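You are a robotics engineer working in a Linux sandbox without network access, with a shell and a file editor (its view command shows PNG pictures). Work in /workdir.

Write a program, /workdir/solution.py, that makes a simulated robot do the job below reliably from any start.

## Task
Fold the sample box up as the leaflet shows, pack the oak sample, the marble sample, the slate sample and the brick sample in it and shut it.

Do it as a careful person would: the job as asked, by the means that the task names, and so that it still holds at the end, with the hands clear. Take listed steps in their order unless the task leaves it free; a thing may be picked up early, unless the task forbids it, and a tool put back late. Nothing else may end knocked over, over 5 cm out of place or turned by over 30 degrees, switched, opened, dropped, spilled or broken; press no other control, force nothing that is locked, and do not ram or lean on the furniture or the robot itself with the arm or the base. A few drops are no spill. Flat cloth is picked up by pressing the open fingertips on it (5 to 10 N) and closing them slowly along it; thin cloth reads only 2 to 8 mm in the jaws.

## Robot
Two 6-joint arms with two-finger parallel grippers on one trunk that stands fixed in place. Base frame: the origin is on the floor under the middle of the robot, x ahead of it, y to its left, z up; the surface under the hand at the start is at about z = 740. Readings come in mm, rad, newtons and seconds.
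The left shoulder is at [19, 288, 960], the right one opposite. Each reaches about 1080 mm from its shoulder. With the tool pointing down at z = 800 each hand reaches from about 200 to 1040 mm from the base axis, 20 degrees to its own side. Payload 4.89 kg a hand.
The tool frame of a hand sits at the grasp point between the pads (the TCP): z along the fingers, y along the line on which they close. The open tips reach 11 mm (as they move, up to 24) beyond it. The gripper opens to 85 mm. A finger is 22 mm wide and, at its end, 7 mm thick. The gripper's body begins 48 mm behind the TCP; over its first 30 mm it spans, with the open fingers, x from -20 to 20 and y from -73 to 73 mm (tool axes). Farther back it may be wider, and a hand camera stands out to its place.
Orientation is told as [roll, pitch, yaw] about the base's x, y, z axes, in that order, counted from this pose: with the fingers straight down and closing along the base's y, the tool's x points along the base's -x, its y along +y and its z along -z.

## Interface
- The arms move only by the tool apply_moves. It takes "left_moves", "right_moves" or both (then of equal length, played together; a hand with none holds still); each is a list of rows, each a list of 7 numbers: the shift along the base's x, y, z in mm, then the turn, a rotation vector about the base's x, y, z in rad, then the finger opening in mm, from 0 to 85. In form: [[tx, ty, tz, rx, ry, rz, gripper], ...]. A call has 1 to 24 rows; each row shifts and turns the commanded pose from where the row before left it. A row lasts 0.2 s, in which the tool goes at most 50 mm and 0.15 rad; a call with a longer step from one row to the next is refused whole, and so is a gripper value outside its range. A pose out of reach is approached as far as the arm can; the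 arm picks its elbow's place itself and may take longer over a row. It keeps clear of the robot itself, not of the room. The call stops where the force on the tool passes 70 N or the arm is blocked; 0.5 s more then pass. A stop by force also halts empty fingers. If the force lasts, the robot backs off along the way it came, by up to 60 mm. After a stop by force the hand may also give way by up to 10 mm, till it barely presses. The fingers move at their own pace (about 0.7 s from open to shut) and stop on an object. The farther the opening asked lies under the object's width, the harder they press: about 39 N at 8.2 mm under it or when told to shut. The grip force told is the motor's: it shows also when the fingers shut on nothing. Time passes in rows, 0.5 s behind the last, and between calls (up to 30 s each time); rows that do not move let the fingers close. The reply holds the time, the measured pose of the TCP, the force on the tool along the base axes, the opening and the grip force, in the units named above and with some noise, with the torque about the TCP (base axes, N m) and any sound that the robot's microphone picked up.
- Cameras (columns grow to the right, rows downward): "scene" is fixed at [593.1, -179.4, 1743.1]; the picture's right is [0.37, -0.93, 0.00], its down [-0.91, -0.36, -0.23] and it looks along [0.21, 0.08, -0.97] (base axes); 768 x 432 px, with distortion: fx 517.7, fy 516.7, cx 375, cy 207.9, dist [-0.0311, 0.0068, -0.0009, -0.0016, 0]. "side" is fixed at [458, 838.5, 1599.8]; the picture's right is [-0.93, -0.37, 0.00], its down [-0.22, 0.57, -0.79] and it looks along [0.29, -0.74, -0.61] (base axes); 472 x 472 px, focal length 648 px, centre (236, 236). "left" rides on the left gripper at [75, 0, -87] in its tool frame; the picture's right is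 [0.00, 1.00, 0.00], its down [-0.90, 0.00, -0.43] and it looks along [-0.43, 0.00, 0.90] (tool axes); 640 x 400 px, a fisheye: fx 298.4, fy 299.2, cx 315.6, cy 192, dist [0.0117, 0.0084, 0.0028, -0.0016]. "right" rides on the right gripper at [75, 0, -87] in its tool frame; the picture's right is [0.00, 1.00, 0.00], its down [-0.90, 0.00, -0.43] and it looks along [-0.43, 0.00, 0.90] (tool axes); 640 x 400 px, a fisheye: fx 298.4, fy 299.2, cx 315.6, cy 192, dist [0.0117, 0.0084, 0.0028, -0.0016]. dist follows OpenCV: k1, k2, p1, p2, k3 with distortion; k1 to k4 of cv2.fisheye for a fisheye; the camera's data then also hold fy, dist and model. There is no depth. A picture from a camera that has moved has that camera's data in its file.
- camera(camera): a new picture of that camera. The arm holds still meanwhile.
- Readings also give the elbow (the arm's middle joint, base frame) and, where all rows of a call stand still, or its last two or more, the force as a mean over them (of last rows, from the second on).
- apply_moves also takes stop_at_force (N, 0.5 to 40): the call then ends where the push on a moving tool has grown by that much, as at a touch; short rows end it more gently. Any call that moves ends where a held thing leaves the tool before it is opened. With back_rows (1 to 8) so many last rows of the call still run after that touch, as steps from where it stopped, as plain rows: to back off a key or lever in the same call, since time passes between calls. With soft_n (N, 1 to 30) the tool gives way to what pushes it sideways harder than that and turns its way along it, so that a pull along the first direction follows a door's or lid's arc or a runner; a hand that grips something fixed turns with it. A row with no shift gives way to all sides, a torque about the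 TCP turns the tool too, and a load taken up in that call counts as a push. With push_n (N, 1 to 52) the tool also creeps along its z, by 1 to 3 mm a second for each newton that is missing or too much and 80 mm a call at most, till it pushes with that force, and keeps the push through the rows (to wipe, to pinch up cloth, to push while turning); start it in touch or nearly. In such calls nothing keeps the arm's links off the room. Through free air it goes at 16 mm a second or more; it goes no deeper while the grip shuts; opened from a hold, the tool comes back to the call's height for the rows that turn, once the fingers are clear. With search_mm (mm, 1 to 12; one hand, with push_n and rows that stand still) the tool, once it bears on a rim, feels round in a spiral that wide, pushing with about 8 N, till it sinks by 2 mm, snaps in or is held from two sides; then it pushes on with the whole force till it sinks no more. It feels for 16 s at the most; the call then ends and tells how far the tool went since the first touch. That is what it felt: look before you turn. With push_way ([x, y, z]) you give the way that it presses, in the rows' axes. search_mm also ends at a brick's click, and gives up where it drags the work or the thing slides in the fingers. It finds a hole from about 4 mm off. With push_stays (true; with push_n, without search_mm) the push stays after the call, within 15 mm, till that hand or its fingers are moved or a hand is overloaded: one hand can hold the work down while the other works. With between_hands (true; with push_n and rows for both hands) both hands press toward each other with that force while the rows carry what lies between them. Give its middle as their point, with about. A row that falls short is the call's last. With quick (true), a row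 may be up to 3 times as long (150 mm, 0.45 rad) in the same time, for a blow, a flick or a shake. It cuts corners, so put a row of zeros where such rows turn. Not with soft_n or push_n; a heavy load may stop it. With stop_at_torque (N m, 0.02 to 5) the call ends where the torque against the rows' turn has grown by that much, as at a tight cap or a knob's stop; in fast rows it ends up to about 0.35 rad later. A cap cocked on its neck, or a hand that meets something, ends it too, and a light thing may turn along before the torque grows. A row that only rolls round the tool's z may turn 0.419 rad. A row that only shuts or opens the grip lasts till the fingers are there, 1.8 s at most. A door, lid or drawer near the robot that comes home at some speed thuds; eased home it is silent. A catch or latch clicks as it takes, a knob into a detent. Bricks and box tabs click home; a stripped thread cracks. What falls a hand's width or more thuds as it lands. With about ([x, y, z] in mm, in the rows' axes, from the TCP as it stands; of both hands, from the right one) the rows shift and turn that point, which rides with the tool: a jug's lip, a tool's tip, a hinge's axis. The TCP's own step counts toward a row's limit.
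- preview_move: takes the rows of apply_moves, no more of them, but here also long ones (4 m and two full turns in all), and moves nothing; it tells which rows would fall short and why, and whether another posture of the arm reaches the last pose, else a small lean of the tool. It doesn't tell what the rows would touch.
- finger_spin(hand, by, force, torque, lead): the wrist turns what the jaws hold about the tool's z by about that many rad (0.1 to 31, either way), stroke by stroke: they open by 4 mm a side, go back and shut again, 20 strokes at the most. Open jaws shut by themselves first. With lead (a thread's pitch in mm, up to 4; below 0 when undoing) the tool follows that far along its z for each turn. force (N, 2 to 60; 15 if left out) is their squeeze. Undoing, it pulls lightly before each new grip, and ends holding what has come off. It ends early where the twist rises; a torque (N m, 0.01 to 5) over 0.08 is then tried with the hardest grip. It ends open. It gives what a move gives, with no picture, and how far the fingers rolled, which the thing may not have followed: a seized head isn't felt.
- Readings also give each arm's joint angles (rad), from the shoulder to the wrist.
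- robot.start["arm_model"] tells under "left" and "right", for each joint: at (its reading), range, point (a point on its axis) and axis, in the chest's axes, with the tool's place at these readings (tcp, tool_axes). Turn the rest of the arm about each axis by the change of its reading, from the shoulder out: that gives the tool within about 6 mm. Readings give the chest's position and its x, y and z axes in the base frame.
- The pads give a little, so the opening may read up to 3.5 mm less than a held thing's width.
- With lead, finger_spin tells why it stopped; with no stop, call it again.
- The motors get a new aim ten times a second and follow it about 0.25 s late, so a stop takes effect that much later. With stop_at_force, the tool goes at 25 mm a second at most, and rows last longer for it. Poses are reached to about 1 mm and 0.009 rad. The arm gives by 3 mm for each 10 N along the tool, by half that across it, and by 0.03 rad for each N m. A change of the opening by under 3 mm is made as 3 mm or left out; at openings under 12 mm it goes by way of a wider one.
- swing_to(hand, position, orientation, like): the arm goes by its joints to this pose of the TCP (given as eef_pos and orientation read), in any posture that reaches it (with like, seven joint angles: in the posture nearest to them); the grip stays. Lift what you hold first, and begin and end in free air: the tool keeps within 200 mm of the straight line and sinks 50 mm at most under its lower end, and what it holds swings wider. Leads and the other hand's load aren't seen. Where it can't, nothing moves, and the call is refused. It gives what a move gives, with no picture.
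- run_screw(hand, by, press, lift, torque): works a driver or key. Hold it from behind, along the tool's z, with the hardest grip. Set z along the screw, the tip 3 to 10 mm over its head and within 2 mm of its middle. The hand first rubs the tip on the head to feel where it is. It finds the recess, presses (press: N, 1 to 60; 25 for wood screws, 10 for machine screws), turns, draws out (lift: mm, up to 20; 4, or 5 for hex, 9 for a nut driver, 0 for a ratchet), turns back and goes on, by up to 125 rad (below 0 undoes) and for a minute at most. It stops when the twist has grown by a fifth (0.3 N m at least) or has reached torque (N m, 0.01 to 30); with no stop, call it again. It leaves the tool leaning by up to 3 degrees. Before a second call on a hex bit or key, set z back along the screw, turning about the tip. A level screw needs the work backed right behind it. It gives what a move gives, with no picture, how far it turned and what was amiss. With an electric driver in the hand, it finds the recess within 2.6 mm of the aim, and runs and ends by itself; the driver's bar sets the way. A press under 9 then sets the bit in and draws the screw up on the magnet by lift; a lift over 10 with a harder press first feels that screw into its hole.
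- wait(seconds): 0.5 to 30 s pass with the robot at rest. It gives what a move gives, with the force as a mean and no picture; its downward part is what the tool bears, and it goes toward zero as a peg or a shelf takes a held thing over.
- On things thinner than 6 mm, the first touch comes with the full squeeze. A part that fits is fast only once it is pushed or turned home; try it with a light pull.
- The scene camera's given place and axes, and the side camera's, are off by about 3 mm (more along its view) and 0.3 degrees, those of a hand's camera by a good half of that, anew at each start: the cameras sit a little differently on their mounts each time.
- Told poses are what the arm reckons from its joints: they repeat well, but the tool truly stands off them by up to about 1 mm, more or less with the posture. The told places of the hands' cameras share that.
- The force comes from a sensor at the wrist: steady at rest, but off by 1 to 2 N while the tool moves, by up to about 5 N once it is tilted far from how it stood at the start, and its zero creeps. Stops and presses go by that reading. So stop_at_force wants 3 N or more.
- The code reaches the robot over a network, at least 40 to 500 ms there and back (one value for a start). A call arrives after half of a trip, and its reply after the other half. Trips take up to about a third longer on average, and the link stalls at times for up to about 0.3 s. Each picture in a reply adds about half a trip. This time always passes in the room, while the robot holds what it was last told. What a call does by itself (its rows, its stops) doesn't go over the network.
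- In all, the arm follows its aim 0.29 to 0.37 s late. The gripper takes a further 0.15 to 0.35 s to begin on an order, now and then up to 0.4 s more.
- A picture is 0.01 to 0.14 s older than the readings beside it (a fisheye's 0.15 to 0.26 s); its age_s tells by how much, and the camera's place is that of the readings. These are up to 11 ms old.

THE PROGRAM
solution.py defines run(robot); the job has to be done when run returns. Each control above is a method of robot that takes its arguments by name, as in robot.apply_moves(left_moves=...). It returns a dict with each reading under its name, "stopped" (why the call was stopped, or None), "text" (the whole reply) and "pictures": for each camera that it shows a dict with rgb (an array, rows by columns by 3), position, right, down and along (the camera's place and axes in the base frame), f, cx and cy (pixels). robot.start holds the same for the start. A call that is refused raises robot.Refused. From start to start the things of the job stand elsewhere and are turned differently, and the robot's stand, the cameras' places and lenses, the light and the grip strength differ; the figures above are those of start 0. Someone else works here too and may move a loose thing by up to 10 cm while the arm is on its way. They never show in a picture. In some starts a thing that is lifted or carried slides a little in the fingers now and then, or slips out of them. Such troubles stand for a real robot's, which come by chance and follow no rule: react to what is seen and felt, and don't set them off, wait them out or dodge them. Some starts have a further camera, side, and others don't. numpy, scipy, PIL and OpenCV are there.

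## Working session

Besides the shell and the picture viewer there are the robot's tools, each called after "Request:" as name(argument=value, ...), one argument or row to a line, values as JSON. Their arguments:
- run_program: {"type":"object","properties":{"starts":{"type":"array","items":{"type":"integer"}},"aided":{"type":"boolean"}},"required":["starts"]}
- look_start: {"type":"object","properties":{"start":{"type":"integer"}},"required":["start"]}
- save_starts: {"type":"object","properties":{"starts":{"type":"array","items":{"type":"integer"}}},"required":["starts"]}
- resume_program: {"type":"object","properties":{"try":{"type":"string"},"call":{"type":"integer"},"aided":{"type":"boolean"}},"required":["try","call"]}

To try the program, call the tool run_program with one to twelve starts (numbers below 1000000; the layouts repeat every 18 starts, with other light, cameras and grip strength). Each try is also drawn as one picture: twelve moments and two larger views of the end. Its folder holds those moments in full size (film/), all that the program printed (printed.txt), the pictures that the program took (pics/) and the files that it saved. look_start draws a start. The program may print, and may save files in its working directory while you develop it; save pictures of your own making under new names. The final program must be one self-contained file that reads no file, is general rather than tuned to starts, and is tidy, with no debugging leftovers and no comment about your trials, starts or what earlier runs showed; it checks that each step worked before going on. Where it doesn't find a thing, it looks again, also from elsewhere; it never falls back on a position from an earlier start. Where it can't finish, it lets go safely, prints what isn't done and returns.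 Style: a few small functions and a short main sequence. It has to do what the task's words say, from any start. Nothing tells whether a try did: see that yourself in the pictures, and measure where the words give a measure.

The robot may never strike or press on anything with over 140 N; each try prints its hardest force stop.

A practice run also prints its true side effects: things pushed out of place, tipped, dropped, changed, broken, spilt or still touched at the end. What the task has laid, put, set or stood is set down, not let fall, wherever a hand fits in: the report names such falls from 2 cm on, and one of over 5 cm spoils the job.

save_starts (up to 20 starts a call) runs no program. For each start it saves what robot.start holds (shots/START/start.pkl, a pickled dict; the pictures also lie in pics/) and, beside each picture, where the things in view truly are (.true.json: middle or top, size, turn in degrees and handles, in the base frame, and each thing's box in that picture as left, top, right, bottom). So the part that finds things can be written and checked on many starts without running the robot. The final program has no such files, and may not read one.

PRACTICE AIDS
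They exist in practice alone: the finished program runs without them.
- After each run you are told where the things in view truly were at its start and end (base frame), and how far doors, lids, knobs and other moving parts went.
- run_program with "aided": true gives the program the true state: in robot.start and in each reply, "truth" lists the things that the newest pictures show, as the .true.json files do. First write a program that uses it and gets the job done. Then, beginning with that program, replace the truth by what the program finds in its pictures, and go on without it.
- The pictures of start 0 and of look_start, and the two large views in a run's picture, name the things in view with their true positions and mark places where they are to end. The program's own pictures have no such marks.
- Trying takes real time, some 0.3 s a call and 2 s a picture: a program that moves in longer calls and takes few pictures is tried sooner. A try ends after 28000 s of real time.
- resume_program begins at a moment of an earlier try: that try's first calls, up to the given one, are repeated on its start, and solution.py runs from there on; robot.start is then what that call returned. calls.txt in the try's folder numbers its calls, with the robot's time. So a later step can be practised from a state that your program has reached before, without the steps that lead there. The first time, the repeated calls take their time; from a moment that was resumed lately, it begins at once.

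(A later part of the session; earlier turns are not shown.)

Request:
run_program(
  starts=[19,27,29,20,26,30],
  aided=true,
)

```text
start 19: the program ran to its end; ended at 771 s after 376 calls; force stops 0; side effects: none; picture: runs/044_start19/film.png
truly, at the start (base frame, mm): sample box middle [745.0, 73.0, 741.0], turned 24.0 degrees; oak sample middle [954.0, 191.0, 753.0], turned -87.0 degrees; sample box inside top [744.0, 74.0, 743.0], turned 24.0 degrees; marble sample middle [954.0, 112.0, 753.0], turned -94.0 degrees; slate sample middle [955.0, 33.0, 753.0], turned -92.0 degrees; brick sample middle [955.0, -46.0, 753.0], turned -85.0 degrees; sample box left front ear middle [694.0, -73.0, 741.0], turned to 0.0 degrees (shut 90.0, open 0.0); sample box inner wall middle [808.0, -71.0, 741.0], turned to 0.0 degrees (shut 90.0, open 0.0); sample box wall top middle [799.0, -50.0, 741.0], turned to 0.0 degrees (shut 90.0, open 0.0); sample box front wall middle [790.0, -29.0, 741.0], turned to -0.0 degrees (shut 90.0, open 0.0); sample box left lid wing middle [568.0, 235.0, 741.0], turned to 0.0 degrees (shut 90.0, open 0.0); sample box lid middle [657.0, 271.0, 741.0], turned to -0.0 degrees (shut 90.0, open 0.0); sample box left side middle [648.0, 30.0, 741.0], turned to 0.0 degrees (shut 90.0, open 0.0); sample box lid flap middle [616.0, 364.0, 741.0], turned to 0.0 degrees (shut 90.0, open 0.0); sample box left back ear middle [604.0, 131.0, 741.0], turned to 0.0 degrees (shut 90.0, open 0.0); sample box back wall middle [700.0, 174.0, 741.0], turned to -0.0 degrees (shut 90.0, open 0.0)
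truly, at the end (base frame, mm): sample box middle [645.0, -75.0, 741.0], turned 0.0 degrees; oak sample middle [954.0, 191.0, 753.0], turned -87.0 degrees; sample box inside top [645.0, -73.0, 743.0], turned 0.0 degrees; marble sample middle [954.0, 112.0, 753.0], turned -94.0 degrees; slate sample middle [955.0, 33.0, 753.0], turned -92.0 degrees; brick sample middle [955.0, -46.0, 753.0], turned -85.0 degrees; sample tray middle [954.0, 72.0, 745.0], turned -90.0 degrees; sample box right lid wing middle [733.0, 142.0, 773.0], turned to 65.7 degrees (shut 90.0, open 0.0); leaflet middle [1093.0, 65.0, 873.0], turned -90.0 degrees; sample box lid flap middle [644.0, 232.0, 785.0], turned to 63.3 degrees (shut 90.0, open 0.0); sample box right back ear middle [710.0, 15.0, 761.0], turned to 86.0 degrees (shut 90.0, open 0.0); sample box lid middle [645.0, 141.0, 760.0], turned to -2.5 degrees (shut 90.0, open 0.0); sample box back wall middle [645.0, 36.0, 745.0], turned to 10.1 degrees (shut 90.0, open 0.0); sample box right side middle [732.0, -74.0, 761.0], turned to 89.2 degrees (shut 90.0, open 0.0); yellow t-shirt middle [1086.0, 464.0, 772.0], its own corners (two of the hem, then the upper outer ends) [[1007.0, 459.0, 741.0], [1079.0, 468.0, 741.0], [1135.0, 365.0, 741.0], [1032.0, 541.0, 741.0]], the middle of its top edge [1170.0, 442.0, 745.0], 20% lying open; sample box left lid wing middle [557.0, 142.0, 773.0], turned to 65.8 degrees (shut 90.0, open 0.0)
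truly, parts that move: sample box left front ear turns from 90 (shut) to 0 (open) degrees: 0 at the start, -48.4 to 153.3 on the way, 89.5 at the end; sample box inner wall turns from 90 (shut) to 0 (open) degrees: 0 at the start, 0 to 109.5 on the way, 87.6 at the end; sample box wall top turns from 90 (shut) to 0 (open) degrees: 0 at the start, 0 to 97.6 on the way, 91.3 at the end; sample box front wall turns from 90 (shut) to 0 (open) degrees: -0 at the start, -0 to 91.7 on the way, 89.2 at the end; sample box left lid wing turns from 90 (shut) to 0 (open) degrees: 0 at the start, -0.2 to 114.2 on the way, 65.8 at the end; sample box lid turns from 90 (shut) to 0 (open) degrees: -0 at the start, -2.5 to 9.8 on the way, -2.5 at the end; sample box left side turns from 90 (shut) to 0 (open) degrees: 0 at the start, 0 to 151.3 on the way, 89.4 at the end; sample box lid flap turns from 90 (shut) to 0 (open) degrees: 0 at the start, 0 to 110.2 on the way, 63.3 at the end
#231 Packing the oak sample: the oak sample is not where it was
#241 Packing the oak sample: the oak sample is not where it was
#251 Packing the oak sample: the oak sample is not where it was
#261 Packing the oak sample: the oak sample is not where it was
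#271 Packing the oak sample: the oak sample is not where it was
#272 Trying to pack the oak sample: the oak sample is not in its place
#282 Packing the oak sample: the oak sample is not where it was
#292 Packing the oak sample: the oak sample is not where it was
#302 Packing the oak sample: the oak sample is not where it was
#312 Packing the oak sample: the oak sample is not where it was
#322 Packing the oak sample: the oak sample is not where it was
#323 Trying to pack the oak sample: the oak sample is not in its place
#333 Packing the oak sample: the oak sample is not where it was
#343 Packing the oak sample: the oak sample is not where it was
#353 Packing the oak sample: the oak sample is not where it was
#363 Packing the oak sample: the oak sample is not where it was
#373 Packing the oak sample: the oak sample is not where it was
#374 Trying to pack the oak sample: the oak sample is not in its place
#376 Not done: pack the oak sample; pack the marble sample; pack the slate sample; pack the brick sample; raise the lid; tuck the wings in; tuck the flap in; push the box onto the table

start 27: the program ran to its end; ended at 809 s after 371 calls; force stops 0; side effects: none; picture: runs/044_start27/film.png
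truly, at the start (base frame, mm): sample box middle [784.0, -67.0, 741.0], turned 24.0 degrees; oak sample middle [1008.0, 133.0, 753.0], turned -87.0 degrees; sample box inside top [783.0, -65.0, 743.0], turned 24.0 degrees; marble sample middle [1008.0, 54.0, 753.0], turned -94.0 degrees; slate sample middle [1008.0, -25.0, 753.0], turned -92.0 degrees; brick sample middle [1008.0, -104.0, 753.0], turned -85.0 degrees; sample box lid flap middle [655.0, 224.0, 741.0], turned to 0.0 degrees (shut 90.0, open 0.0); sample box left front ear middle [733.0, -213.0, 741.0], turned to 0.0 degrees (shut 90.0, open 0.0); sample box left lid wing middle [606.0, 95.0, 741.0], turned to 0.0 degrees (shut 90.0, open 0.0); sample box lid middle [696.0, 132.0, 741.0], turned to -0.0 degrees (shut 90.0, open 0.0); sample box inner wall middle [848.0, -210.0, 741.0], turned to 0.0 degrees (shut 90.0, open 0.0); sample box wall top middle [839.0, -190.0, 741.0], turned to -0.0 degrees (shut 90.0, open 0.0); sample box front wall middle [829.0, -169.0, 741.0], turned to -0.0 degrees (shut 90.0, open 0.0); sample box left side middle [687.0, -110.0, 741.0], turned to 0.0 degrees (shut 90.0, open 0.0); sample box right lid wing middle [783.0, 173.0, 741.0], turned to 0.0 degrees (shut 90.0, open 0.0); sample box back wall middle [739.0, 35.0, 741.0], turned to -0.0 degrees (shut 90.0, open 0.0)
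truly, at the end (base frame, mm): sample box middle [691.0, -77.0, 741.0], turned 3.0 degrees; oak sample middle [723.0, -106.0, 751.0], turned -87.0 degrees; sample box inside top [691.0, -75.0, 743.0], turned 3.0 degrees; marble sample middle [659.0, -44.0, 751.0], turned -87.0 degrees; slate sample middle [662.0, -110.0, 751.0], turned -87.0 degrees; brick sample middle [723.0, -40.0, 751.0], turned -88.0 degrees; sample box right side middle [777.0, -72.0, 761.0], turned to 89.0 degrees (shut 90.0, open 0.0); sample box wall top middle [696.0, -165.0, 781.0], turned to 89.6 degrees (shut 90.0, open 0.0); sample box right front ear middle [758.0, -162.0, 761.0], turned to 89.5 degrees (shut 90.0, open 0.0); sample box inner wall middle [696.0, -162.0, 761.0], turned to 89.4 degrees (shut 90.0, open 0.0); sample box front wall middle [696.0, -169.0, 761.0], turned to 89.2 degrees (shut 90.0, open 0.0); sample box right back ear middle [750.0, 17.0, 761.0], turned to 84.4 degrees (shut 90.0, open 0.0); sample box left front ear middle [633.0, -169.0, 761.0], turned to 89.5 degrees (shut 90.0, open 0.0); sample box right lid wing middle [768.0, 115.0, 828.0], turned to 66.2 degrees (shut 90.0, open 0.0); sample box left side middle [604.0, -82.0, 761.0], turned to 89.0 degrees (shut 90.0, open 0.0); sample box back wall middle [685.0, 31.0, 753.0], turned to 34.4 degrees (shut 90.0, open 0.0)
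truly, parts that move: sample box lid flap turns from 90 (shut) to 0 (open) degrees: 0 at the start, -0.1 to 111.4 on the way, 64 at the end; sample box left front ear turns from 90 (shut) to 0 (open) degrees: 0 at the start, -38.4 to 150.9 on the way, 89.5 at the end; sample box left lid wing turns from 90 (shut) to 0 (open) degrees: 0 at the start, -0.1 to 114 on the way, 65.7 at the end; sample box lid turns from 90 (shut) to 0 (open) degrees: -0 at the start, -2.6 to 9.6 on the way, 2.3 at the end; sample box inner wall turns from 90 (shut) to 0 (open) degrees: 0 at the start, 0 to 109 on the way, 89.4 at the end; sample box wall top turns from 90 (shut) to 0 (open) degrees: -0 at the start, -0 to 97.7 on the way, 89.6 at the end; sample box front wall turns from 90 (shut) to 0 (open) degrees: -0 at the start, -0 to 92.3 on the way, 89.2 at the end; sample box left side turns from 90 (shut) to 0 (open) degrees: 0 at the start, 0 to 148.8 on the way, 89 at the end
#328 Trying to tuck the wings in: the lid sprang open again
#349 Trying to tuck the wings in: the lid sprang open again
#370 Trying to tuck the wings in: the lid sprang open again
#371 Not done: tuck the wings in; tuck the flap in; push the box onto the table

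start 29: the program ran to its end; ended at 348 s after 156 calls; force stops 0; side effects: none; picture: runs/044_start29/film.png
truly, at the start (base frame, mm): sample box middle [795.0, -60.0, 741.0], turned 19.0 degrees; oak sample middle [989.0, -160.0, 753.0], turned 92.0 degrees; sample box inside top [794.0, -58.0, 743.0], turned 19.0 degrees; marble sample middle [990.0, -81.0, 753.0], turned 85.0 degrees; slate sample middle [990.0, -2.0, 753.0], turned 87.0 degrees; brick sample middle [991.0, 77.0, 753.0], turned 94.0 degrees; sample box left lid wing middle [631.0, 116.0, 741.0], turned to 0.0 degrees (shut 90.0, open 0.0); sample box left front ear middle [732.0, -201.0, 741.0], turned to 0.0 degrees (shut 90.0, open 0.0); sample box lid flap middle [689.0, 241.0, 741.0], turned to 0.0 degrees (shut 90.0, open 0.0); sample box lid middle [723.0, 145.0, 741.0], turned to -0.0 degrees (shut 90.0, open 0.0); sample box inner wall middle [846.0, -207.0, 741.0], turned to 0.0 degrees (shut 90.0, open 0.0); sample box wall top middle [839.0, -186.0, 741.0], turned to 0.0 degrees (shut 90.0, open 0.0); sample box left back ear middle [658.0, 10.0, 741.0], turned to 0.0 degrees (shut 90.0, open 0.0); sample box front wall middle [831.0, -165.0, 741.0], turned to -0.0 degrees (shut 90.0, open 0.0); sample box left side middle [694.0, -95.0, 741.0], turned to 0.0 degrees (shut 90.0, open 0.0); sample box back wall middle [758.0, 45.0, 741.0], turned to -0.0 degrees (shut 90.0, open 0.0)
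truly, at the end (base frame, mm): sample box middle [690.0, -73.0, 741.0], turned 0.0 degrees; oak sample middle [989.0, -160.0, 753.0], turned 92.0 degrees; sample box inside top [690.0, -71.0, 743.0], turned 0.0 degrees; marble sample middle [990.0, -81.0, 753.0], turned 85.0 degrees; slate sample middle [990.0, -2.0, 753.0], turned 87.0 degrees; brick sample middle [991.0, 77.0, 753.0], turned 94.0 degrees; sample box back wall middle [689.0, 38.0, 742.0], turned to 0.0 degrees (shut 90.0, open 0.0); sample box right back ear middle [785.0, 38.0, 759.0], turned to -12.0 degrees (shut 90.0, open 0.0); sample box right side middle [781.0, -72.0, 761.0], turned to 76.2 degrees (shut 90.0, open 0.0); sample box left back ear middle [590.0, 35.0, 758.0], turned to -22.7 degrees (shut 90.0, open 0.0); sample box left side middle [599.0, -73.0, 761.0], turned to 76.2 degrees (shut 90.0, open 0.0); sample box right front ear middle [758.0, -161.0, 766.0], turned to 90.0 degrees (shut 90.0, open 0.0); sample box left front ear middle [623.0, -161.0, 766.0], turned to 90.0 degrees (shut 90.0, open 0.0); sample box inner wall middle [690.0, -180.0, 753.0], turned to 74.3 degrees (shut 90.0, open 0.0); sample box wall top middle [690.0, -201.0, 754.0], turned to 104.1 degrees (shut 90.0, open 0.0); sample box front wall middle [690.0, -183.0, 746.0], turned to 14.0 degrees (shut 90.0, open 0.0)
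truly, parts that move: sample box left lid wing turns from 90 (shut) to 0 (open) degrees: 0 at the start, 0 to 0 on the way, -0 at the end; sample box left front ear turns from 90 (shut) to 0 (open) degrees: 0 at the start, -45.7 to 150.5 on the way, 90 at the end; sample box lid flap turns from 90 (shut) to 0 (open) degrees: 0 at the start, 0 to 0 on the way, 0 at the end; sample box lid turns from 90 (shut) to 0 (open) degrees: -0 at the start, -0 to -0 on the way, -0 at the end; sample box inner wall turns from 90 (shut) to 0 (open) degrees: 0 at the start, 0 to 110 on the way, 74.3 at the end; sample box wall top turns from 90 (shut) to 0 (open) degrees: 0 at the start, 0 to 113.6 on the way, 104.1 at the end; sample box left back ear turns from 90 (shut) to 0 (open) degrees: 0 at the start, -45.7 to 0 on the way, -22.7 at the end; sample box front wall turns from 90 (shut) to 0 (open) degrees: -0 at the start, -0.1 to 91.8 on the way, 14 at the end
#132 Trying to lock the front wall: a pose is out of reach
#142 Trying to lock the front wall: the tabs did not click
#152 Trying to lock the front wall: the tabs did not click
#156 Not done: lock the front wall; fold the far back ear; fold the near back ear; raise the back wall; fold the near wing; fold the far wing; fold the flap; open the lid wide; pack the oak sample; pack the marble sample; pack the slate sample; pack the brick sample; raise the lid; tuck the wings in; tuck the flap in; push the box onto the table

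start 20: the program ran to its end; ended at 763 s after 351 calls; force stops 0; side effects: none; picture: runs/044_start20/film.png
truly, at the start (base frame, mm): sample box middle [731.0, -86.0, 741.0], turned 1.0 degrees; oak sample middle [958.0, 84.0, 753.0], turned -87.0 degrees; sample box inside top [731.0, -84.0, 743.0], turned 1.0 degrees; marble sample middle [958.0, 5.0, 753.0], turned -94.0 degrees; slate sample middle [958.0, -74.0, 753.0], turned -92.0 degrees; brick sample middle [958.0, -153.0, 753.0], turned -85.0 degrees; sample box left lid wing middle [629.0, 132.0, 741.0], turned to 0.0 degrees (shut 90.0, open 0.0); sample box lid flap middle [723.0, 233.0, 741.0], turned to 0.0 degrees (shut 90.0, open 0.0); sample box inner wall middle [735.0, -242.0, 741.0], turned to 0.0 degrees (shut 90.0, open 0.0); sample box left front ear middle [628.0, -201.0, 741.0], turned to 0.0 degrees (shut 90.0, open 0.0); sample box lid middle [726.0, 131.0, 741.0], turned to 0.0 degrees (shut 90.0, open 0.0); sample box wall top middle [735.0, -220.0, 741.0], turned to 0.0 degrees (shut 90.0, open 0.0); sample box left back ear middle [622.0, 22.0, 741.0], turned to 0.0 degrees (shut 90.0, open 0.0); sample box front wall middle [734.0, -197.0, 741.0], turned to -0.0 degrees (shut 90.0, open 0.0); sample box back wall middle [728.0, 25.0, 741.0], turned to -0.0 degrees (shut 90.0, open 0.0); sample box right lid wing middle [822.0, 137.0, 741.0], turned to 0.0 degrees (shut 90.0, open 0.0)
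truly, at the end (base frame, mm): sample box middle [643.0, -77.0, 741.0], turned 2.0 degrees; oak sample middle [678.0, -108.0, 751.0], turned -88.0 degrees; sample box inside top [643.0, -76.0, 743.0], turned 2.0 degrees; marble sample middle [610.0, -44.0, 751.0], turned -88.0 degrees; slate sample middle [673.0, -43.0, 751.0], turned -87.0 degrees; brick sample middle [616.0, -110.0, 751.0], turned -87.0 degrees; sample box lid flap middle [636.0, 103.0, 938.0], turned to 64.1 degrees (shut 90.0, open 0.0); sample box right lid wing middle [725.0, 70.0, 856.0], turned to 66.2 degrees (shut 90.0, open 0.0); sample box lid middle [637.0, 77.0, 848.0], turned to 22.3 degrees (shut 90.0, open 0.0); sample box left lid wing middle [549.0, 63.0, 856.0], turned to 65.8 degrees (shut 90.0, open 0.0); sample box right back ear middle [704.0, 15.0, 761.0], turned to 86.4 degrees (shut 90.0, open 0.0); sample box back wall middle [639.0, 28.0, 755.0], turned to 43.7 degrees (shut 90.0, open 0.0); sample box left back ear middle [575.0, 8.0, 761.0], turned to 88.9 degrees (shut 90.0, open 0.0); sample box right side middle [730.0, -74.0, 761.0], turned to 89.4 degrees (shut 90.0, open 0.0); sample box left side middle [557.0, -81.0, 761.0], turned to 89.9 degrees (shut 90.0, open 0.0); sample box wall top middle [647.0, -166.0, 780.0], turned to 92.1 degrees (shut 90.0, open 0.0)
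truly, parts that move: sample box left lid wing turns from 90 (shut) to 0 (open) degrees: 0 at the start, -0.2 to 114 on the way, 65.8 at the end; sample box lid flap turns from 90 (shut) to 0 (open) degrees: 0 at the start, 0 to 111.7 on the way, 64.1 at the end; sample box inner wall turns from 90 (shut) to 0 (open) degrees: 0 at the start, 0 to 108.8 on the way, 86.9 at the end; sample box left front ear turns from 90 (shut) to 0 (open) degrees: 0 at the start, -50.4 to 152.5 on the way, 89.5 at the end; sample box lid turns from 90 (shut) to 0 (open) degrees: 0 at the start, -2.5 to 37 on the way, 22.3 at the end; sample box wall top turns from 90 (shut) to 0 (open) degrees: 0 at the start, 0 to 97.9 on the way, 92.1 at the end; sample box left back ear turns from 90 (shut) to 0 (open) degrees: 0 at the start, -50.3 to 155.6 on the way, 88.9 at the end; sample box front wall turns from 90 (shut) to 0 (open) degrees: -0 at the start, -0 to 91.5 on the way, 89.2 at the end
#324 Trying to tuck the wings in: the lid sprang open again
#339 Trying to tuck the wings in: a pose is out of reach
#350 Trying to tuck the wings in: a pose is out of reach
#351 Not done: tuck the wings in; tuck the flap in; push the box onto the table

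start 26: the program ran to its end; ended at 981 s after 408 calls; force stops 0; side effects: none; picture: runs/044_start26/film.png
truly, at the start (base frame, mm): sample box middle [757.0, -14.0, 741.0], turned 20.0 degrees; oak sample middle [948.0, 86.0, 753.0], turned -85.0 degrees; sample box inside top [757.0, -12.0, 743.0], turned 20.0 degrees; marble sample middle [950.0, 7.0, 753.0], turned -92.0 degrees; slate sample middle [953.0, -72.0, 753.0], turned -90.0 degrees; brick sample middle [955.0, -151.0, 753.0], turned -83.0 degrees; sample box left front ear middle [696.0, -156.0, 741.0], turned to 0.0 degrees (shut 90.0, open 0.0); sample box left lid wing middle [591.0, 159.0, 741.0], turned to 0.0 degrees (shut 90.0, open 0.0); sample box lid flap middle [648.0, 285.0, 741.0], turned to 0.0 degrees (shut 90.0, open 0.0); sample box left side middle [657.0, -50.0, 741.0], turned to 0.0 degrees (shut 90.0, open 0.0); sample box lid middle [683.0, 190.0, 741.0], turned to -0.0 degrees (shut 90.0, open 0.0); sample box inner wall middle [811.0, -161.0, 741.0], turned to 0.0 degrees (shut 90.0, open 0.0); sample box wall top middle [803.0, -140.0, 741.0], turned to 0.0 degrees (shut 90.0, open 0.0); sample box front wall middle [795.0, -119.0, 741.0], turned to -0.0 degrees (shut 90.0, open 0.0); sample box left back ear middle [620.0, 53.0, 741.0], turned to 0.0 degrees (shut 90.0, open 0.0); sample box back wall middle [719.0, 90.0, 741.0], turned to -0.0 degrees (shut 90.0, open 0.0)
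truly, at the end (base frame, mm): sample box middle [727.0, -70.0, 741.0], turned 1.0 degrees; oak sample middle [760.0, -99.0, 751.0], turned -89.0 degrees; sample box inside top [727.0, -69.0, 743.0], turned 1.0 degrees; marble sample middle [758.0, -33.0, 751.0], turned -90.0 degrees; slate sample middle [697.0, -101.0, 751.0], turned -88.0 degrees; brick sample middle [698.0, -35.0, 751.0], turned -89.0 degrees
truly, parts that move: sample box left front ear turns from 90 (shut) to 0 (open) degrees: 0 at the start, -39.5 to 152.6 on the way, 89.5 at the end; sample box left lid wing turns from 90 (shut) to 0 (open) degrees: 0 at the start, -0.1 to 113.8 on the way, 86.9 at the end; sample box lid flap turns from 90 (shut) to 0 (open) degrees: 0 at the start, 0 to 110.7 on the way, 89.3 at the end; sample box left side turns from 90 (shut) to 0 (open) degrees: 0 at the start, 0 to 149 on the way, 89 at the end; sample box lid turns from 90 (shut) to 0 (open) degrees: -0 at the start, -2.6 to 90.5 on the way, 90.5 at the end; sample box inner wall turns from 90 (shut) to 0 (open) degrees: 0 at the start, 0 to 108.1 on the way, 88.7 at the end; sample box wall top turns from 90 (shut) to 0 (open) degrees: 0 at the start, 0 to 98 on the way, 90.2 at the end; sample box front wall turns from 90 (shut) to 0 (open) degrees: -0 at the start, -0 to 92.4 on the way, 89.2 at the end
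#296 Packing the brick sample: the brick sample is not where it was
#306 Packing the brick sample: the brick sample is not where it was
#316 Packing the brick sample: the brick sample is not where it was
#374 Trying to tuck the wings in: the lid sprang open again
#408 The box is folded, packed and shut.

start 30: the program ran to its end; ended at 910 s after 358 calls; force stops 0; side effects: none; picture: runs/044_start30/film.png
truly, at the start (base frame, mm): sample box middle [776.0, -40.0, 741.0], turned 16.0 degrees; oak sample middle [1008.0, 133.0, 753.0], turned -87.0 degrees; sample box inside top [776.0, -38.0, 743.0], turned 16.0 degrees; marble sample middle [1008.0, 54.0, 753.0], turned -94.0 degrees; slate sample middle [1008.0, -25.0, 753.0], turned -92.0 degrees; brick sample middle [1008.0, -104.0, 753.0], turned -85.0 degrees; sample box lid flap middle [687.0, 266.0, 741.0], turned to 0.0 degrees (shut 90.0, open 0.0); sample box left lid wing middle [622.0, 144.0, 741.0], turned to 0.0 degrees (shut 90.0, open 0.0); sample box left front ear middle [706.0, -177.0, 741.0], turned to 0.0 degrees (shut 90.0, open 0.0); sample box lid middle [715.0, 169.0, 741.0], turned to -0.0 degrees (shut 90.0, open 0.0); sample box inner wall middle [820.0, -190.0, 741.0], turned to 0.0 degrees (shut 90.0, open 0.0); sample box right lid wing middle [808.0, 199.0, 741.0], turned to 0.0 degrees (shut 90.0, open 0.0); sample box wall top middle [814.0, -168.0, 741.0], turned to 0.0 degrees (shut 90.0, open 0.0); sample box left back ear middle [644.0, 37.0, 741.0], turned to 0.0 degrees (shut 90.0, open 0.0); sample box back wall middle [745.0, 67.0, 741.0], turned to -0.0 degrees (shut 90.0, open 0.0); sample box front wall middle [807.0, -146.0, 741.0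], turned to -0.0 degrees (shut 90.0, open 0.0)
truly, at the end (base frame, mm): sample box middle [777.0, -80.0, 741.0], turned -1.0 degrees; oak sample middle [806.0, -113.0, 751.0], turned -90.0 degrees; sample box inside top [777.0, -79.0, 743.0], turned -1.0 degrees; marble sample middle [744.0, -46.0, 751.0], turned -91.0 degrees; slate sample middle [744.0, -112.0, 751.0], turned -91.0 degrees; brick sample middle [807.0, -46.0, 751.0], turned -90.0 degrees
truly, parts that move: sample box lid flap turns from 90 (shut) to 0 (open) degrees: 0 at the start, 0 to 111.9 on the way, 87.9 at the end; sample box left lid wing turns from 90 (shut) to 0 (open) degrees: 0 at the start, -0.5 to 114.1 on the way, 87.1 at the end; sample box left front ear turns from 90 (shut) to 0 (open) degrees: 0 at the start, -49.8 to 152.4 on the way, 89.5 at the end; sample box lid turns from 90 (shut) to 0 (open) degrees: -0 at the start, -2.7 to 91.7 on the way, 91.7 at the end; sample box inner wall turns from 90 (shut) to 0 (open) degrees: 0 at the start, 0 to 109.1 on the way, 85.2 at the end; sample box right lid wing turns from 90 (shut) to 0 (open) degrees: 0 at the start, 0 to 114.5 on the way, 87.1 at the end; sample box wall top turns from 90 (shut) to 0 (open) degrees: 0 at the start, 0 to 97.9 on the way, 93.8 at the end; sample box left back ear turns from 90 (shut) to 0 (open) degrees: 0 at the start, -49.8 to 156.1 on the way, 90.1 at the end
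#324 Trying to tuck the wings in: the lid sprang open again
#358 The box is folded, packed and shut.
```

```bash
cd /workdir; sed -n '/\[16\]/,$p' runs/044_start19/log.txt | cut -c1-160 | head -8; echo; sed -n '/\[16\]/,$p' runs/044_start26/log.txt | grep -v "fit#" | cut -c1-160 | head -50; for s in 27 20 30; do echo == $s; sed -n '/\[20\]/,$p' runs/044_start$s/log.txt | cut -c1-170 | head -14; done
```

```text
[16] pack the oak sample #222 t490
   fit#225 q0.93 [644.5 -72.8  -0.4]  err [-0.5  1.9 -0.4] bw6
   oak#227 0.51 [953.  191.3] 3 err [-1.   0.3] 0.0
   oak#229 0.55 [950.6 190.8] 3 err [-3.4 -0.2] 0.0
   oak#231 0.14 [928.2 190. ] 1 err [-25.8  -1. ] -2.0
Packing the oak sample: the oak sample is not where it was
   fit#235 q0.93 [644.6 -72.9  -0.4]  err [-0.4  1.9 -0.4] bw6
   oak#237 0.51 [953.  191.3] 3 err [-1.   0.3] 0.0

[16] pack the oak sample #221 t552
   oak#226 0.63 [945.   87.4] 9 err [-3.   1.4] 4.0
   oak#228 0.56 [945.6  87. ] 5 err [-2.4  1. ] 0.0
   oak#230 0.60 [945.1  87.5] 5 err [-2.9  1.5] 0.0
   oak#243 0.56 [ 675.3 -102.1] -3 err [-3.7  2.9] -3.0
     true [646.  -75.3   0.6] fw89 in89 Lfe90 Lwg66 flap64 top90
[17] pack the marble sample #244 t602
   marble#248 0.79 [948.5   9.8] -3 err [-1.5  2.8] -1.0
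   marble#250 0.76 [949.1   9.3] -3 err [-0.9  2.3] -1.0
   marble#252 0.74 [948.7   8.9] -1 err [-1.3  1.9] 1.0
   marble#265 0.92 [678.8 -36.2] -3 err [-0.2  2.8] -2.0
     true [646.  -75.3   0.6] fw89 in89 Lfe90 Lwg66 flap64 top90
[18] pack the slate sample #266 t648
   slate#270 0.39 [950.4 -68.4] -3 err [-2.6  3.6] -3.0
   slate#272 0.46 [950.  -69.9] 1 err [-3.   2.1] 1.0
   slate#274 0.48 [949.6 -69.3] 1 err [-3.4  2.7] 1.0
   slate#287 0.59 [ 613.9 -102.8] 3 err [-2.1  2.2] 2.0
     true [646.  -75.3   0.6] fw89 in89 Lfe90 Lwg66 flap64 top90
[19] pack the brick sample #288 t694
   brick#292 0.63 [ 952.  -148.5] 9 err [-3.   2.5] 2.0
   brick#294 0.52 [ 951.6 -148.9] 7 err [-3.4  2.1] 0.0
   brick#296 0.17 [ 950.2 -149.5] 7 err [-4.8  1.5] 0.0
Packing the brick sample: the brick sample is not where it was
   brick#302 0.63 [ 952.  -148.5] 9 err [-3.   2.5] 2.0
   brick#304 0.51 [ 951.6 -148.9] 7 err [-3.4  2.1] 0.0
   brick#306 0.18 [ 950.1 -148.6] 9 err [-4.9  2.4] 2.0
Packing the brick sample: the brick sample is not where it was
   brick#312 0.63 [ 952.  -148.5] 9 err [-3.   2.5] 2.0
   brick#314 0.50 [ 951.6 -148.9] 7 err [-3.4  2.1] 0.0
   brick#316 0.17 [ 950.2 -149.5] 7 err [-4.8  1.5] 0.0
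Packing the brick sample: the brick sample is not where it was
   brick#322 0.61 [ 952.  -148.5] 9 err [-3.   2.5] 2.0
   brick#324 0.53 [ 951.6 -148.9] 7 err [-3.4  2.1] 0.0
   brick#326 0.37 [ 950.2 -149.5] 7 err [-4.8  1.5] 0.0
   brick#339 0.65 [615.5 -38.8] -3 err [-2.5  0.2] -3.0
     true [646.  -75.3   0.6] fw89 in89 Lfe90 Lwg66 flap64 top90
[20] raise the lid #340 t803
   push 1.0
     true [647.4 -75.4   0.4] fw90 in89 Lbe89 Lfe90 Ls89 flap64 Rbe86 Rfe90 Rs89 top90
[21] tuck the wings in #352 t841
Trying to tuck the wings in: the lid sprang open again
     true [644.7 -75.2   1.4] fw89 in89 Lwg86 lid71 flap64 Rbe89 Rfe90 Rwg86 Rs89 top90
[22] tuck the flap in #386 t932
     true [644.7 -73.1   1.4] fw89 in89 Lfe90 Lwg87 Ls89 lid90 flap89 Rwg87 Rs89 top90
[23] push the box onto the table #401 t965
     true [727. -70.   1.] 
The box is folded, packed and shut.
== 27
[20] raise the lid #294 t616
   push 2.0
   fit#305 q0.96 [692.2 -76.5   0.2]  err [-3.5 -0.4 -0.5] bw41
     true [695.7 -76.1   0.7] fw91 in89 Lbe91 Lfe90 Ls89 flap64 Rbe84 Rfe90 Rs89 top90
[21] tuck the wings in #306 t651
   fit#318 q0.61 [689.7 -68.2  -0.6]  err [-5.3  8.4 -1.7] lid73
   fit q0.34   fit#323 q0.25 [701.8  97.   89.8]  err [  7.  173.8  88.5] lid43
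   fit#326 q0.32 [711.8 116.  -21. ]  err [ 16.9 192.6 -22. ] lid74
   fit#328 q0.96 [691.8 -78.    1.5]  err [-3.2 -1.4  0.4] bw37 lid2
Trying to tuck the wings in: the lid sprang open again
   fit#339 q0.64 [686.9 -69.9   1.6]  err [-4.7  6.9 -0.5] lid75
   fit q0.39   fit#344 q0.26 [693.   96.9  91.9]  err [  1.3 173.8  89.9] lid43
   fit#347 q0.35 [704.  128.4 -16.2]  err [ 12.4 205.3 -18.2] lid73
   fit#349 q0.97 [688.  -77.6   2.4]  err [-3.6 -0.8  0.4] bw37 lid-4
== 20
[20] raise the lid #290 t608
   push 1.8
   fit#301 q0.96 [644.6 -78.    0.8]  err [-0.7 -0.6 -0.2] bw41
     true [645.3 -77.4   1. ] fw90 in87 Lbe89 Lfe90 Ls90 flap64 Rbe86 Rfe90 Rs89 top92
[21] tuck the wings in #302 t643
   fit#314 q0.62 [641.2 -70.2   0.4]  err [-3.1  7.6 -1.4] lid74
   fit#316 q0.61 [652.5  89.   69.9]  err [  8.5 166.8  68. ] lid50
   fit#319 q0.36 [665.6 138.   73.6]  err [ 21.3 215.7  71.8] lid60
   fit#322 q0.46 [655.6  83.2  69. ]  err [ 11.4 160.8  67.2] lid49
   fit#324 q0.89 [642.6 -78.    1.3]  err [-1.7 -0.2 -0.5] bw32 lid26
Trying to tuck the wings in: the lid sprang open again
   fit#335 q0.63 [640.6 -70.6   1. ]  err [-2.8  6.7 -1.2] lid74
   fit#337 q0.74 [653.7  68.2  74.7]  err [ 10.7 145.5  72.2] lid55
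   !! 338 ['right hand out of reach, approached as far as the arm can: row 17 (row 17: joint 3 at its end (1 is at the sho']
== 30
[20] raise the lid #290 t723
   push 1.3
   fit#301 q0.96 [694.9 -78.   -0.4]  err [-1.5 -1.6 -0.7] bw42
     true [696.4 -76.4   0.4] fw89 in85 Lbe90 Lfe90 Ls90 flap65 Rbe87 Rfe90 Rs90 top94
[21] tuck the wings in #302 t763
   fit#314 q0.60 [692.9 -68.7  -1. ]  err [-2.4  7.6 -1.3] lid73
   fit q0.52   fit#319 q0.31 [720.1 111.5  71. ]  err [ 24.8 187.8  70.7] lid57
   fit#322 q0.33 [725.1  46.8  70.4]  err [ 29.7 123.2  70.1] lid33
   fit#324 q0.92 [694.6 -76.6  -0.6]  err [-0.7 -0.3 -1. ] bw39 lid22
Trying to tuck the wings in: the lid sprang open again
   fit#335 q0.99 [694.2 -76.3  -0. ]  err [-1.  -0.2 -0. ] lid69
     true [695.2 -76.2  -0. ] fw89 in85 Lwg87 lid73 flap65 Rbe89 Rfe90 Rwg87 Rs90 top94
[22] tuck the flap in #336 t858
   fit#348 q0.98 [694.  -79.6  -0.5]  err [-0.8 -0.6 -0.5]
```

```bash
cd /workdir && sed -n '/\[5\]/,$p' runs/044_start29/log.txt | cut -c1-220 | head -14; sed -n '/\[7\]/,$p' runs/044_start29/moves.txt | cut -c1-120 | head -36
```

```text
[5] raise the front wall #100 t234
   push 6.6
     true [690.2 -74.    0. ] fw50 Lbe-23 Lfe86 Ls86 Rbe-12 Rfe88 Rs83
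[6] crease the inner wall #107 t252
   push 9.5
     true [690.2 -74.    0. ] fw52 in15 Lbe-23 Lfe86 Ls85 Rbe-12 Rfe88 Rs84 top36
[7] roll the inner wall in #115 t271
     true [690.2 -74.    0. ] fw53 in62 Lbe-23 Lfe86 Ls89 Rbe-12 Rfe88 Rs86 top51
[8] lock the front wall #128 t294
   !! 132 ["right hand out of reach, approached as far as the arm can: row 1 (row 1: the arm can't take that pose from thi"]
Trying to lock the front wall: a pose is out of reach
Trying to lock the front wall: the tabs did not click
Trying to lock the front wall: the tabs did not click
     true [690.4 -73.8   0.3] fw14 in74 Lbe-23 Lfe90 Ls76 Rbe-12 Rfe90 Rs76 top104
[7] roll the inner wall in
116 273.5 apply_moves |F [  -0.6 -136.3   43.7] F[ 0.7 -0.1  1.2] g60.4 |K [12.3 42.4  2.8] F[ 1.4 -1.6 30.8] g0.0 
117 276.1 apply_moves |F [ -0.4 -80.6  33.3] F[-0.9  0.3  3.5] g45.6 |K [12.3 42.3  2.8] F[ 1.1 -0.9 30.9] g0.0 
118 278.1 apply_moves |F [ -0.4 -80.8  29.1] F[-0.8  1.   4.7] g42.0 |K [12.2 42.3  2.8] F[ 1.3 -0.7 30.6] g0.0 
119 279.6 apply_moves |F [ -0.3 -81.3  25.4] F[0.  4.2 4.9] g37.6 |K [12.2 42.3  2.8] F[ 1.7 -1.3 30.5] g0.0 
120 280.8 apply_moves |F [ -0.4 -82.9  22.1] F[-0.9  3.3  4.4] g33.2 |K [12.2 42.2  2.8] F[ 1.3 -0.9 30.7] g0.0 
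121 282.0 apply_moves |F [ -0.4 -83.8  19.2] F[-1.5  2.4  3.8] g28.8 |K [12.2 42.2  2.8] F[ 1.3 -0.6 31.1] g0.0 
122 283.8 apply_moves |F [ -0.3 -81.7  18.1] F[ 0.1 -0.5  3.6] g24.8 |K [12.2 42.2  2.8] F[ 1.1 -0.7 31.1] g0.0 
123 285.5 apply_moves |F [ -0.1 -84.1  17.2] F[-0.5 -8.5  7.1] g18.0 |K [12.2 42.3  2.8] F[ 0.9 -0.5 31.2] g0.0 
124 288.4 apply_moves |F [ -0.3 -86.4  18.7] F[ 0.4 -2.5  5.2] g13.2 |K [12.2 42.5  2.8] F[ 0.9  0.1 31.4] g0.0 
125 290.0 apply_moves |F [ -0.2 -88.4  17.3] F[ 0.8 -5.6  5.2] g9.2 |K [12.2 42.5  2.8] F[ 0.8 -0.9 30.9] g0.0 
126 292.9 apply_moves |F [ -0.1 -88.2  18.3] F[-0.2 -0.1 -0.1] g27.2 |K [12.1 42.5  2.8] F[ 0.4 -0.4 31.1] g0.0 
127 294.1 apply_moves |F [ -1.  -87.   84.6] F[-0.4 -0.2 -0.6] g27.2 |K [12.1 42.5  2.8] F[ 1.3 -0.3 30.9] g0.0 
[8] lock the front wall
129 295.9 apply_moves |F [ -0.6 -92.4  34.3] F[ -8.2 -11.1  22.7] g36.0 |K [12.1 42.4  2.8] F[ 2.3 -0.5 30.3] g0.0 
130 298.1 apply_moves |F [ -0.3 -96.   32. ] F[ -7.  -19.5  21.2] g17.2 |K [12.1 42.6  2.8] F[ 2.1  0.3 30.4] g0.0 
131 300.5 apply_moves |F [ -0.2 -95.9  31.8] F[-10.8 -21.1  34.5] g17.2 |K [12.2 42.8  2.8] F[ 3.1  0.7 29.9] g0.0 
132 303.0 apply_moves |F [ -0.2 -98.6  33.9] F[-0.  -0.7  1. ] g27.2 |K [12.2 42.9  2.8] F[ 0.7  1.1 31.6] g0.0 ["right 
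133 304.7 apply_moves |F [ -0.7 -86.5 110.2] F[-0.2 -0.2 -0.6] g27.2 |K [12.2 42.9  2.8] F[ 0.7  1.  31.5] g0.0 
134 306.3 apply_moves |F [  0.4 -91.   29.3] F[-2.3 -7.4 14.1] g35.2 |K [12.2 42.9  2.8] F[ 1.5  1.1 30.5] g0.0 
135 308.5 apply_moves |F [ -0.3 -88.5  22.7] F[-0.6 -0.6  1. ] g6.8 |K [12.2 42.9  2.8] F[ 0.9  0.7 31.4] g0.0 
136 310.9 apply_moves |F [  0.6 -89.5   5.8] F[-7.6 -4.4 34.1] g7.2 |K [12.1 42.9  2.8] F[ 2.8  0.3 29.8] g0.0 
137 314.2 apply_moves |F [  1.1 -88.8   8.4] F[-0.8  0.6  2.2] g26.4 |K [12.2 42.8  2.8] F[ 1.1  0.5 31.4] g0.0 
138 316.8 apply_moves |F [ -1.2 -87.1  54.5] F[-0.6 -0.3 -0.2] g0.0 |K [12.2 42.8  2.8] F[ 0.9  0.5 31.5] g0.0 
139 317.8 apply_moves |F [  0.6 -88.2  47.7] F[-0.5 -0.2  0.1] g0.0 |K [12.2 42.8  2.8] F[ 1.3 -0.2 30.8] g0.0 
140 319.8 apply_moves |F [  0.4 -87.6  19.1] F[-0.1 -0.3  0.2] g0.0 |K [12.2 42.7  2.8] F[ 0.9  0.4 31.5] g0.0 
141 321.8 apply_moves |F [  0.9 -89.1   5.2] F[-8.5 -5.  36.4] g0.0 |K [12.1 42.7  2.8] F[ 2.9 -0.3 29.7] g0.0 
142 323.1 apply_moves |F [  0.5 -87.4  38.5] F[-0.3 -0.4 -0.7] g0.0 |K [12.2 42.7  2.8] F[ 1.2  0.2 30.9] g0.0 
143 324.5 apply_moves |F [ -0.1 -87.7 125.5] F[ 0.3 -0.6 -0.6] g0.0 |K [12.2 42.7  2.8] F[ 1.5 -0.  30.9] g0.0 
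144 326.1 apply_moves |F [ -0.6 -88.7  24.2] F[-0.5 -0.4  0.4] g34.0 |K [12.2 42.7  2.8] F[ 0.7  0.2 30.9] g0.0 
145 328.3 apply_moves |F [ -0.1 -88.1  22.7] F[-0.1 -0.3  0.6] g8.0 |K [12.2 42.6  2.8] F[ 0.3  1.1 29.8] g0.0 
146 330.7 apply_moves |F [  0.2 -89.2   5.5] F[-7.6 -4.4 34.5] g8.4 |K [12.1 42.6  2.8] F[ 2.1  0.7 30.1] g0.0 
147 334.1 apply_moves |F [  0.1 -89.2   8. ] F[-1.2  0.8  2.7] g26.8 |K [12.2 42.5  2.8] F[ 0.2  1.  31.6] g0.0 
148 336.7 apply_moves |F [ -0.4 -87.5  55. ] F[-0.4 -0.6 -0.1] g0.0 |K [12.2 42.5  2.8] F[ 0.1  1.2 31.5] g0.0 
149 337.7 apply_moves |F [ -0.1 -88.   47.5] F[-0.  -0.3  0.6] g0.0 |K [12.2 42.5  2.8] F[-0.1  1.2 31.7] g0.0 
150 339.7 apply_moves |F [ -0.4 -87.8  20.4] F[-0.1 -0.4  0.5] g0.0 |K [12.2 42.4  2.8] F[ 0.1  1.  31.8] g0.0 
```

```bash
cd /workdir && for s in 19 27 20 26 30; do echo == $s; sed -n '/\[7\]/,/\[9\]/p' runs/044_start$s/log.txt | grep -v "^\[" | cut -c1-130; sed -n '/\[7\]/,/\[9\]/p' runs/044_start$s/moves.txt | sed 's/|K.*g0.0//; s/apply_moves//' | tail -n +9 | cut -c1-90 | head -22; done 2>&1 | head -130
```

```text
== 19
   !! 138 ['heard: click, click']
     true [643.2 -74.8   0. ] fw89 in96 Lbe-24 Lfe90 Ls89 Rbe-13 Rfe90 Rs88 top82
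   fit#152 q0.89 [642.3 -73.8  -0.1]  err [-0.9  1.2 -0.1]
     true [643.2 -75.    0. ] fw89 in88 Lbe-24 Lfe90 Ls89 Rbe-13 Rfe90 Rs89 top91
124 267.9  |F [  1.5 -84.4  17.3] F[-0.2 -8.3  8.4] g19.2  
125 270.7  |F [  1.4 -85.3  19.3] F[-0.9 -2.   6.2] g17.2  
126 272.2  |F [  1.5 -85.6  20.1] F[ 0.1 -0.7 12.4] g17.6  
127 274.8  |F [  1.2 -84.   20.7] F[0.2 2.6 3. ] g21.6  
128 276.2  |F [  1.4 -84.4  18. ] F[-0.4 -8.  10.7] g18.8  
129 279.1  |F [  1.4 -87.   19.2] F[ 0.1 -4.3  5.8] g13.2  
130 280.6  |F [  1.5 -87.3  17.9] F[-1.2 -3.7  9.7] g13.2  
131 283.4  |F [  1.6 -87.1  17.8] F[-0.2 -0.3  0.8] g16.4  
132 284.8  |F [  1.4 -88.   15.9] F[  0.7 -14.8   4.6] g10.4  
133 287.7  |F [  1.3 -86.4  17.1] F[ 1.9 -1.4  0.4] g13.6  
134 289.2  |F [  1.3 -87.2  16.2] F[ 1.8 -2.6  4.4] g12.0  
135 291.3  |F [  1.2 -87.6  16. ] F[ 0.2 -1.   0.3] g14.4  
136 292.8  |F [  1.3 -87.9  15.3] F[ -2.4 -15.4   2.6] g9.6  
137 295.7  |F [  1.1 -85.7  16.5] F[ 1.2  0.7 -0.7] g13.6  
138 297.8  |F [  1.3 -88.   15.3] F[ 2.3 -3.8  0.6] g9.6  ['heard: click, click']
139 299.9  |F [  0.9 -87.5  15.6] F[ 0.5 -0.6  0.3] g26.8  
140 301.1  |F [  0.5 -87.3  85.7] F[ 0.7 -0.8  0.4] g26.8  
[8] lock the front wall
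142 302.6  |F [ -0.1 -88.3  23.2] F[-0.4  0.1  1.1] g33.6  
143 305.1  |F [  0.5 -88.5  22.8] F[ 2.7 -1.   2. ] g9.6  
144 307.4  |F [  0.3 -88.    2.3] F[-7.  -4.5 35.3] g9.2  
145 310.5  |F [  0.2 -87.6   3. ] F[ 0.3 -0.3  0.9] g27.2  
== 27
     true [693.4 -75.6   0.3] fw90 in104 Lbe-18 Lfe90 Ls88 Rbe-13 Rfe90 Rs88 top74
   !! 127 ['heard: click, click']
   fit#135 q0.86 [690.5 -76.2   0.4]  err [-2.9 -0.6  0. ]
     true [693.4 -75.6   0.3] fw89 in89 Lbe-18 Lfe90 Ls89 Rbe-13 Rfe90 Rs89 top90
115 250.3  |F [  0.3 -82.9  16.6] F[-1.  -8.2  7.4] g18.8  
116 253.8  |F [  0.4 -84.6  18.2] F[-1.4 -3.8  5.7] g15.2  
117 255.3  |F [  0.5 -85.4  19.2] F[-2.1 -2.3 10.6] g15.2  
118 258.0  |F [ -0.3 -84.2  19.4] F[-1.   2.4  1.5] g18.1  
119 259.5  |F [  0.6 -84.9  16.8] F[ -3.7 -11.3   8.3] g14.8  
120 262.4  |F [  0.6 -85.4  17.9] F[ 1.1 -2.1  5.2] g13.1  
121 264.7  |F [  0.5 -87.5  16.5] F[-0.4 -3.9  5.6] g9.1  
122 267.5  |F [  0.6 -87.4  17.1] F[-0.3 -0.4 -0.4] g27.2  
123 268.5  |F [ -0.3 -86.5  85. ] F[-0.3 -0.5 -0.7] g27.2  
[8] lock the front wall
125 269.9  |F [ -0.4 -87.3  23.9] F[-0.  -0.1  0.2] g34.4  
126 271.8  |F [ -0.5 -87.5  23.2] F[-0.1 -0.7  0.1] g9.7  
127 274.1  |F [  1.7 -87.3   2.3] F[-6.8 -3.5 32.1] g9.1  ['heard: click, click']
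128 277.0  |F [  1.6 -87.6   3. ] F[-0.4 -0.3 -0.2] g26.8  
129 279.5  |F [ -1.9 -88.6  54.8] F[-0.  -0.4 -0.7] g0.0  
130 280.4  |F [  0.2 -88.2  48. ] F[-0.1 -0.3  0.2] g0.0  
131 282.3  |F [  0.1 -88.   42.1] F[-5.5 -1.8 11.7] g0.0  
132 284.2  |F [ -0.1 -86.6  41.1] F[-13.   -0.7  38.8] g0.0  
133 285.2  |F [ -0.1 -88.2  71.8] F[-0.2 -0.4 -0.5] g0.0  
134 287.1  |F [ 88.2 -40.  139.3] F[-0.5 -0.1 -0.8] g0.0  
[9] fold the far back ear
== 20
     true [643.2 -77.4   0.5] fw89 in101 Lbe-26 Lfe90 Ls90 Rbe-12 Rfe90 Rs88 top77
   !! 123 ['heard: click, click']
   fit#131 q0.91 [642.4 -77.9   0.5]  err [-0.8 -0.3 -0. ]
     true [643.2 -77.6   0.5] fw89 in87 Lbe-26 Lfe90 Ls90 Rbe-12 Rfe90 Rs89 top92
115 251.5  |F [  1.2 -83.8  17.1] F[ 0.1 -6.1  8.7] g18.7  
116 254.5  |F [  1.1 -86.2  18.2] F[ 0.4 -0.8  4.8] g13.1  
117 256.0  |F [  1.1 -87.9  17. ] F[ 1.  -4.6  5.5] g9.2  
118 259.0  |F [  0.7 -87.9  18. ] F[ 0.3 -0.8  0. ] g27.2  
119 260.1  |F [ -0.1 -87.7  84.2] F[ 0.6 -0.  -0.3] g27.2  
[8] lock the front wall
121 261.6  |F [ -0.1 -88.5  24.1] F[ 0.4 -0.1  0.3] g34.4  
122 263.6  |F [ -0.5 -88.4  22.5] F[-0.1  0.7  0.4] g9.5  
123 265.9  |F [  2.  -88.2   2.3] F[-4.5 -1.4 27.7] g9.5  ['heard: click, click']
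124 268.7  |F [  1.4 -88.2   2.7] F[-0.3 -0.1  1.2] g26.8  
125 271.2  |F [ -1.7 -88.   57.6] F[ 0.3 -0.1  0.2] g0.0  
126 272.1  |F [ -0.3 -88.   48.4] F[ 0.1 -0.3  0.1] g0.0  
127 274.1  |F [ -0.7 -88.1  42.1] F[-5.4 -1.1 11.9] g0.0  
128 276.0  |F [ -0.6 -87.   41.1] F[-11.6   0.7  40.9] g0.0  
129 277.2  |F [  0.2 -88.2  73.7] F[ 0.3 -0.2 -0.2] g0.0  
130 279.1  |F [ 88.1 -39.9 139.4] F[ 0.3 -0.1 -0.2] g0.0  
[9] fold the far back ear
== 26
   !! 137 ['heard: click, click']
     true [644.2 -74.8   0.6] fw89 in97 Lbe-19 Lfe90 Ls88 Rbe-13 Rfe90 Rs88 top82
   fit#151 q0.86 [643.2 -74.    0.6]  err [-1.   1.2 -0.1]
     true [644.2 -75.2   0.6] fw89 in89 Lbe-19 Lfe90 Ls89 Rbe-13 Rfe90 Rs89 top90
123 299.4  |F [  0.5 -84.6  16.7] F[ -1.6 -10.4   9.5] g19.6  
124 302.6  |F [  0.7 -85.8  18.8] F[-0.7 -4.5  6.9] g17.2  
125 304.4  |F [  0.5 -86.   19.3] F[-1.9 -3.7 12.3] g17.2  
126 306.9  |F [  0.3 -85.1  19.1] F[-1.1  1.6 -0.2] g19.6  
127 308.7  |F [  0.3 -84.6  17.4] F[ -1.3 -10.   11.4] g18.8  
128 312.7  |F [  0.3 -86.4  18.9] F[-1.9 -6.   9.3] g15.6  
129 314.4  |F [  0.5 -86.5  19.1] F[-1.8 -4.1 11.4] g15.6  
130 317.2  |F [  0.6 -85.7  19.6] F[0.8 2.9 0.6] g20.0  
131 319.0  |F [  0.6 -85.7  16.8] F[ -1.8 -11.8   9. ] g16.0  
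132 322.2  |F [  0.5 -87.2  18.4] F[-1.1 -5.5  6. ] g13.2  
133 324.0  |F [  0.7 -88.1  16.9] F[-1.1 -5.4  5.8] g11.6  
134 327.4  |F [  0.6 -88.8  16.9] F[-0.  -0.2  0.5] g15.2  
135 329.8  |F [  0.4 -88.4  15.2] F[ -0.2 -16.5   4.8] g9.6  
136 332.9  |F [  0.3 -86.2  16.7] F[ 0.7 -3.   1.9] g13.6  
137 334.7  |F [  0.3 -88.3  15.3] F[ 1.  -5.7  1.4] g9.6  ['heard: click, click']
138 337.3  |F [  0.2 -88.2  15.6] F[-0.2 -0.4  0.8] g27.6  
139 338.6  |F [ -0.7 -87.1  85.3] F[-0.  -0.2  0.1] g27.6  
[8] lock the front wall
141 340.8  |F [ -0.2 -87.6  24.6] F[ 0.3 -0.2  0.9] g34.4  
142 343.6  |F [ -0.7 -88.6  22.9] F[-1.8 -2.1  0.8] g9.6  
143 346.2  |F [  1.5 -88.7   2.5] F[-1.9 -6.2 27.9] g9.2  
144 349.6  |F [  1.5 -88.5   3.2] F[ 0.1 -0.3  0.7] g26.8  
== 30
     true [693.4 -75.6   0.3] fw89 in102 Lbe-26 Lfe90 Ls90 Rbe-13 Rfe90 Rs88 top77
   !! 123 ['heard: click, click']
   fit#131 q0.90 [692.5 -76.6  -0.1]  err [-0.9 -1.  -0.4]
     true [693.4 -75.6   0.3] fw89 in85 Lbe-26 Lfe90 Ls90 Rbe-13 Rfe90 Rs90 top94
115 295.4  |F [  0.5 -83.8  17.7] F[-2.1 -9.8  7.1] g18.5  
116 298.7  |F [  0.5 -86.5  18.8] F[ 1.3 -3.7  6.8] g13.2  
117 301.4  |F [  0.6 -88.   17.6] F[ 0.9 -6.1  7. ] g9.2  
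118 304.6  |F [  0.1 -88.1  18.7] F[ 0.4 -0.4  0.3] g27.2  
119 306.1  |F [ -0.3 -87.   85. ] F[ 1.  -0.8 -1.3] g27.2  
[8] lock the front wall
121 308.4  |F [ -0.3 -87.6  23.8] F[ 0.5 -0.3 -0.3] g34.5  
122 310.7  |F [  0.3 -88.4  23.1] F[ 1.6  0.3 -0.3] g9.5  
123 313.4  |F [  0.7 -88.    2.3] F[-3.5 -4.  28.6] g9.2  ['heard: click, click']
124 316.9  |F [  1. -88.   3.] F[0.5 0.  0.2] g26.8  
125 320.1  |F [ -1.  -88.2  56.4] F[ 0.4  0.  -0.8] g0.0  
126 321.4  |F [  0.1 -87.7  48.8] F[ 0.8  0.6 -0.2] g0.0  
127 323.6  |F [  0.4 -87.1  42.4] F[-3.1 -0.3 10.9] g0.0  
128 325.9  |F [  0.5 -85.8  40.8] F[-10.5   0.5  40.7] g0.0  
129 327.5  |F [  0.2 -87.7  71.6] F[ 0.1 -0.7  0.2] g0.0  
130 329.8  |F [ 87.9 -40.  139.6] F[-0.1 -0.6  0.1] g0.0  
[9] fold the far back ear
```

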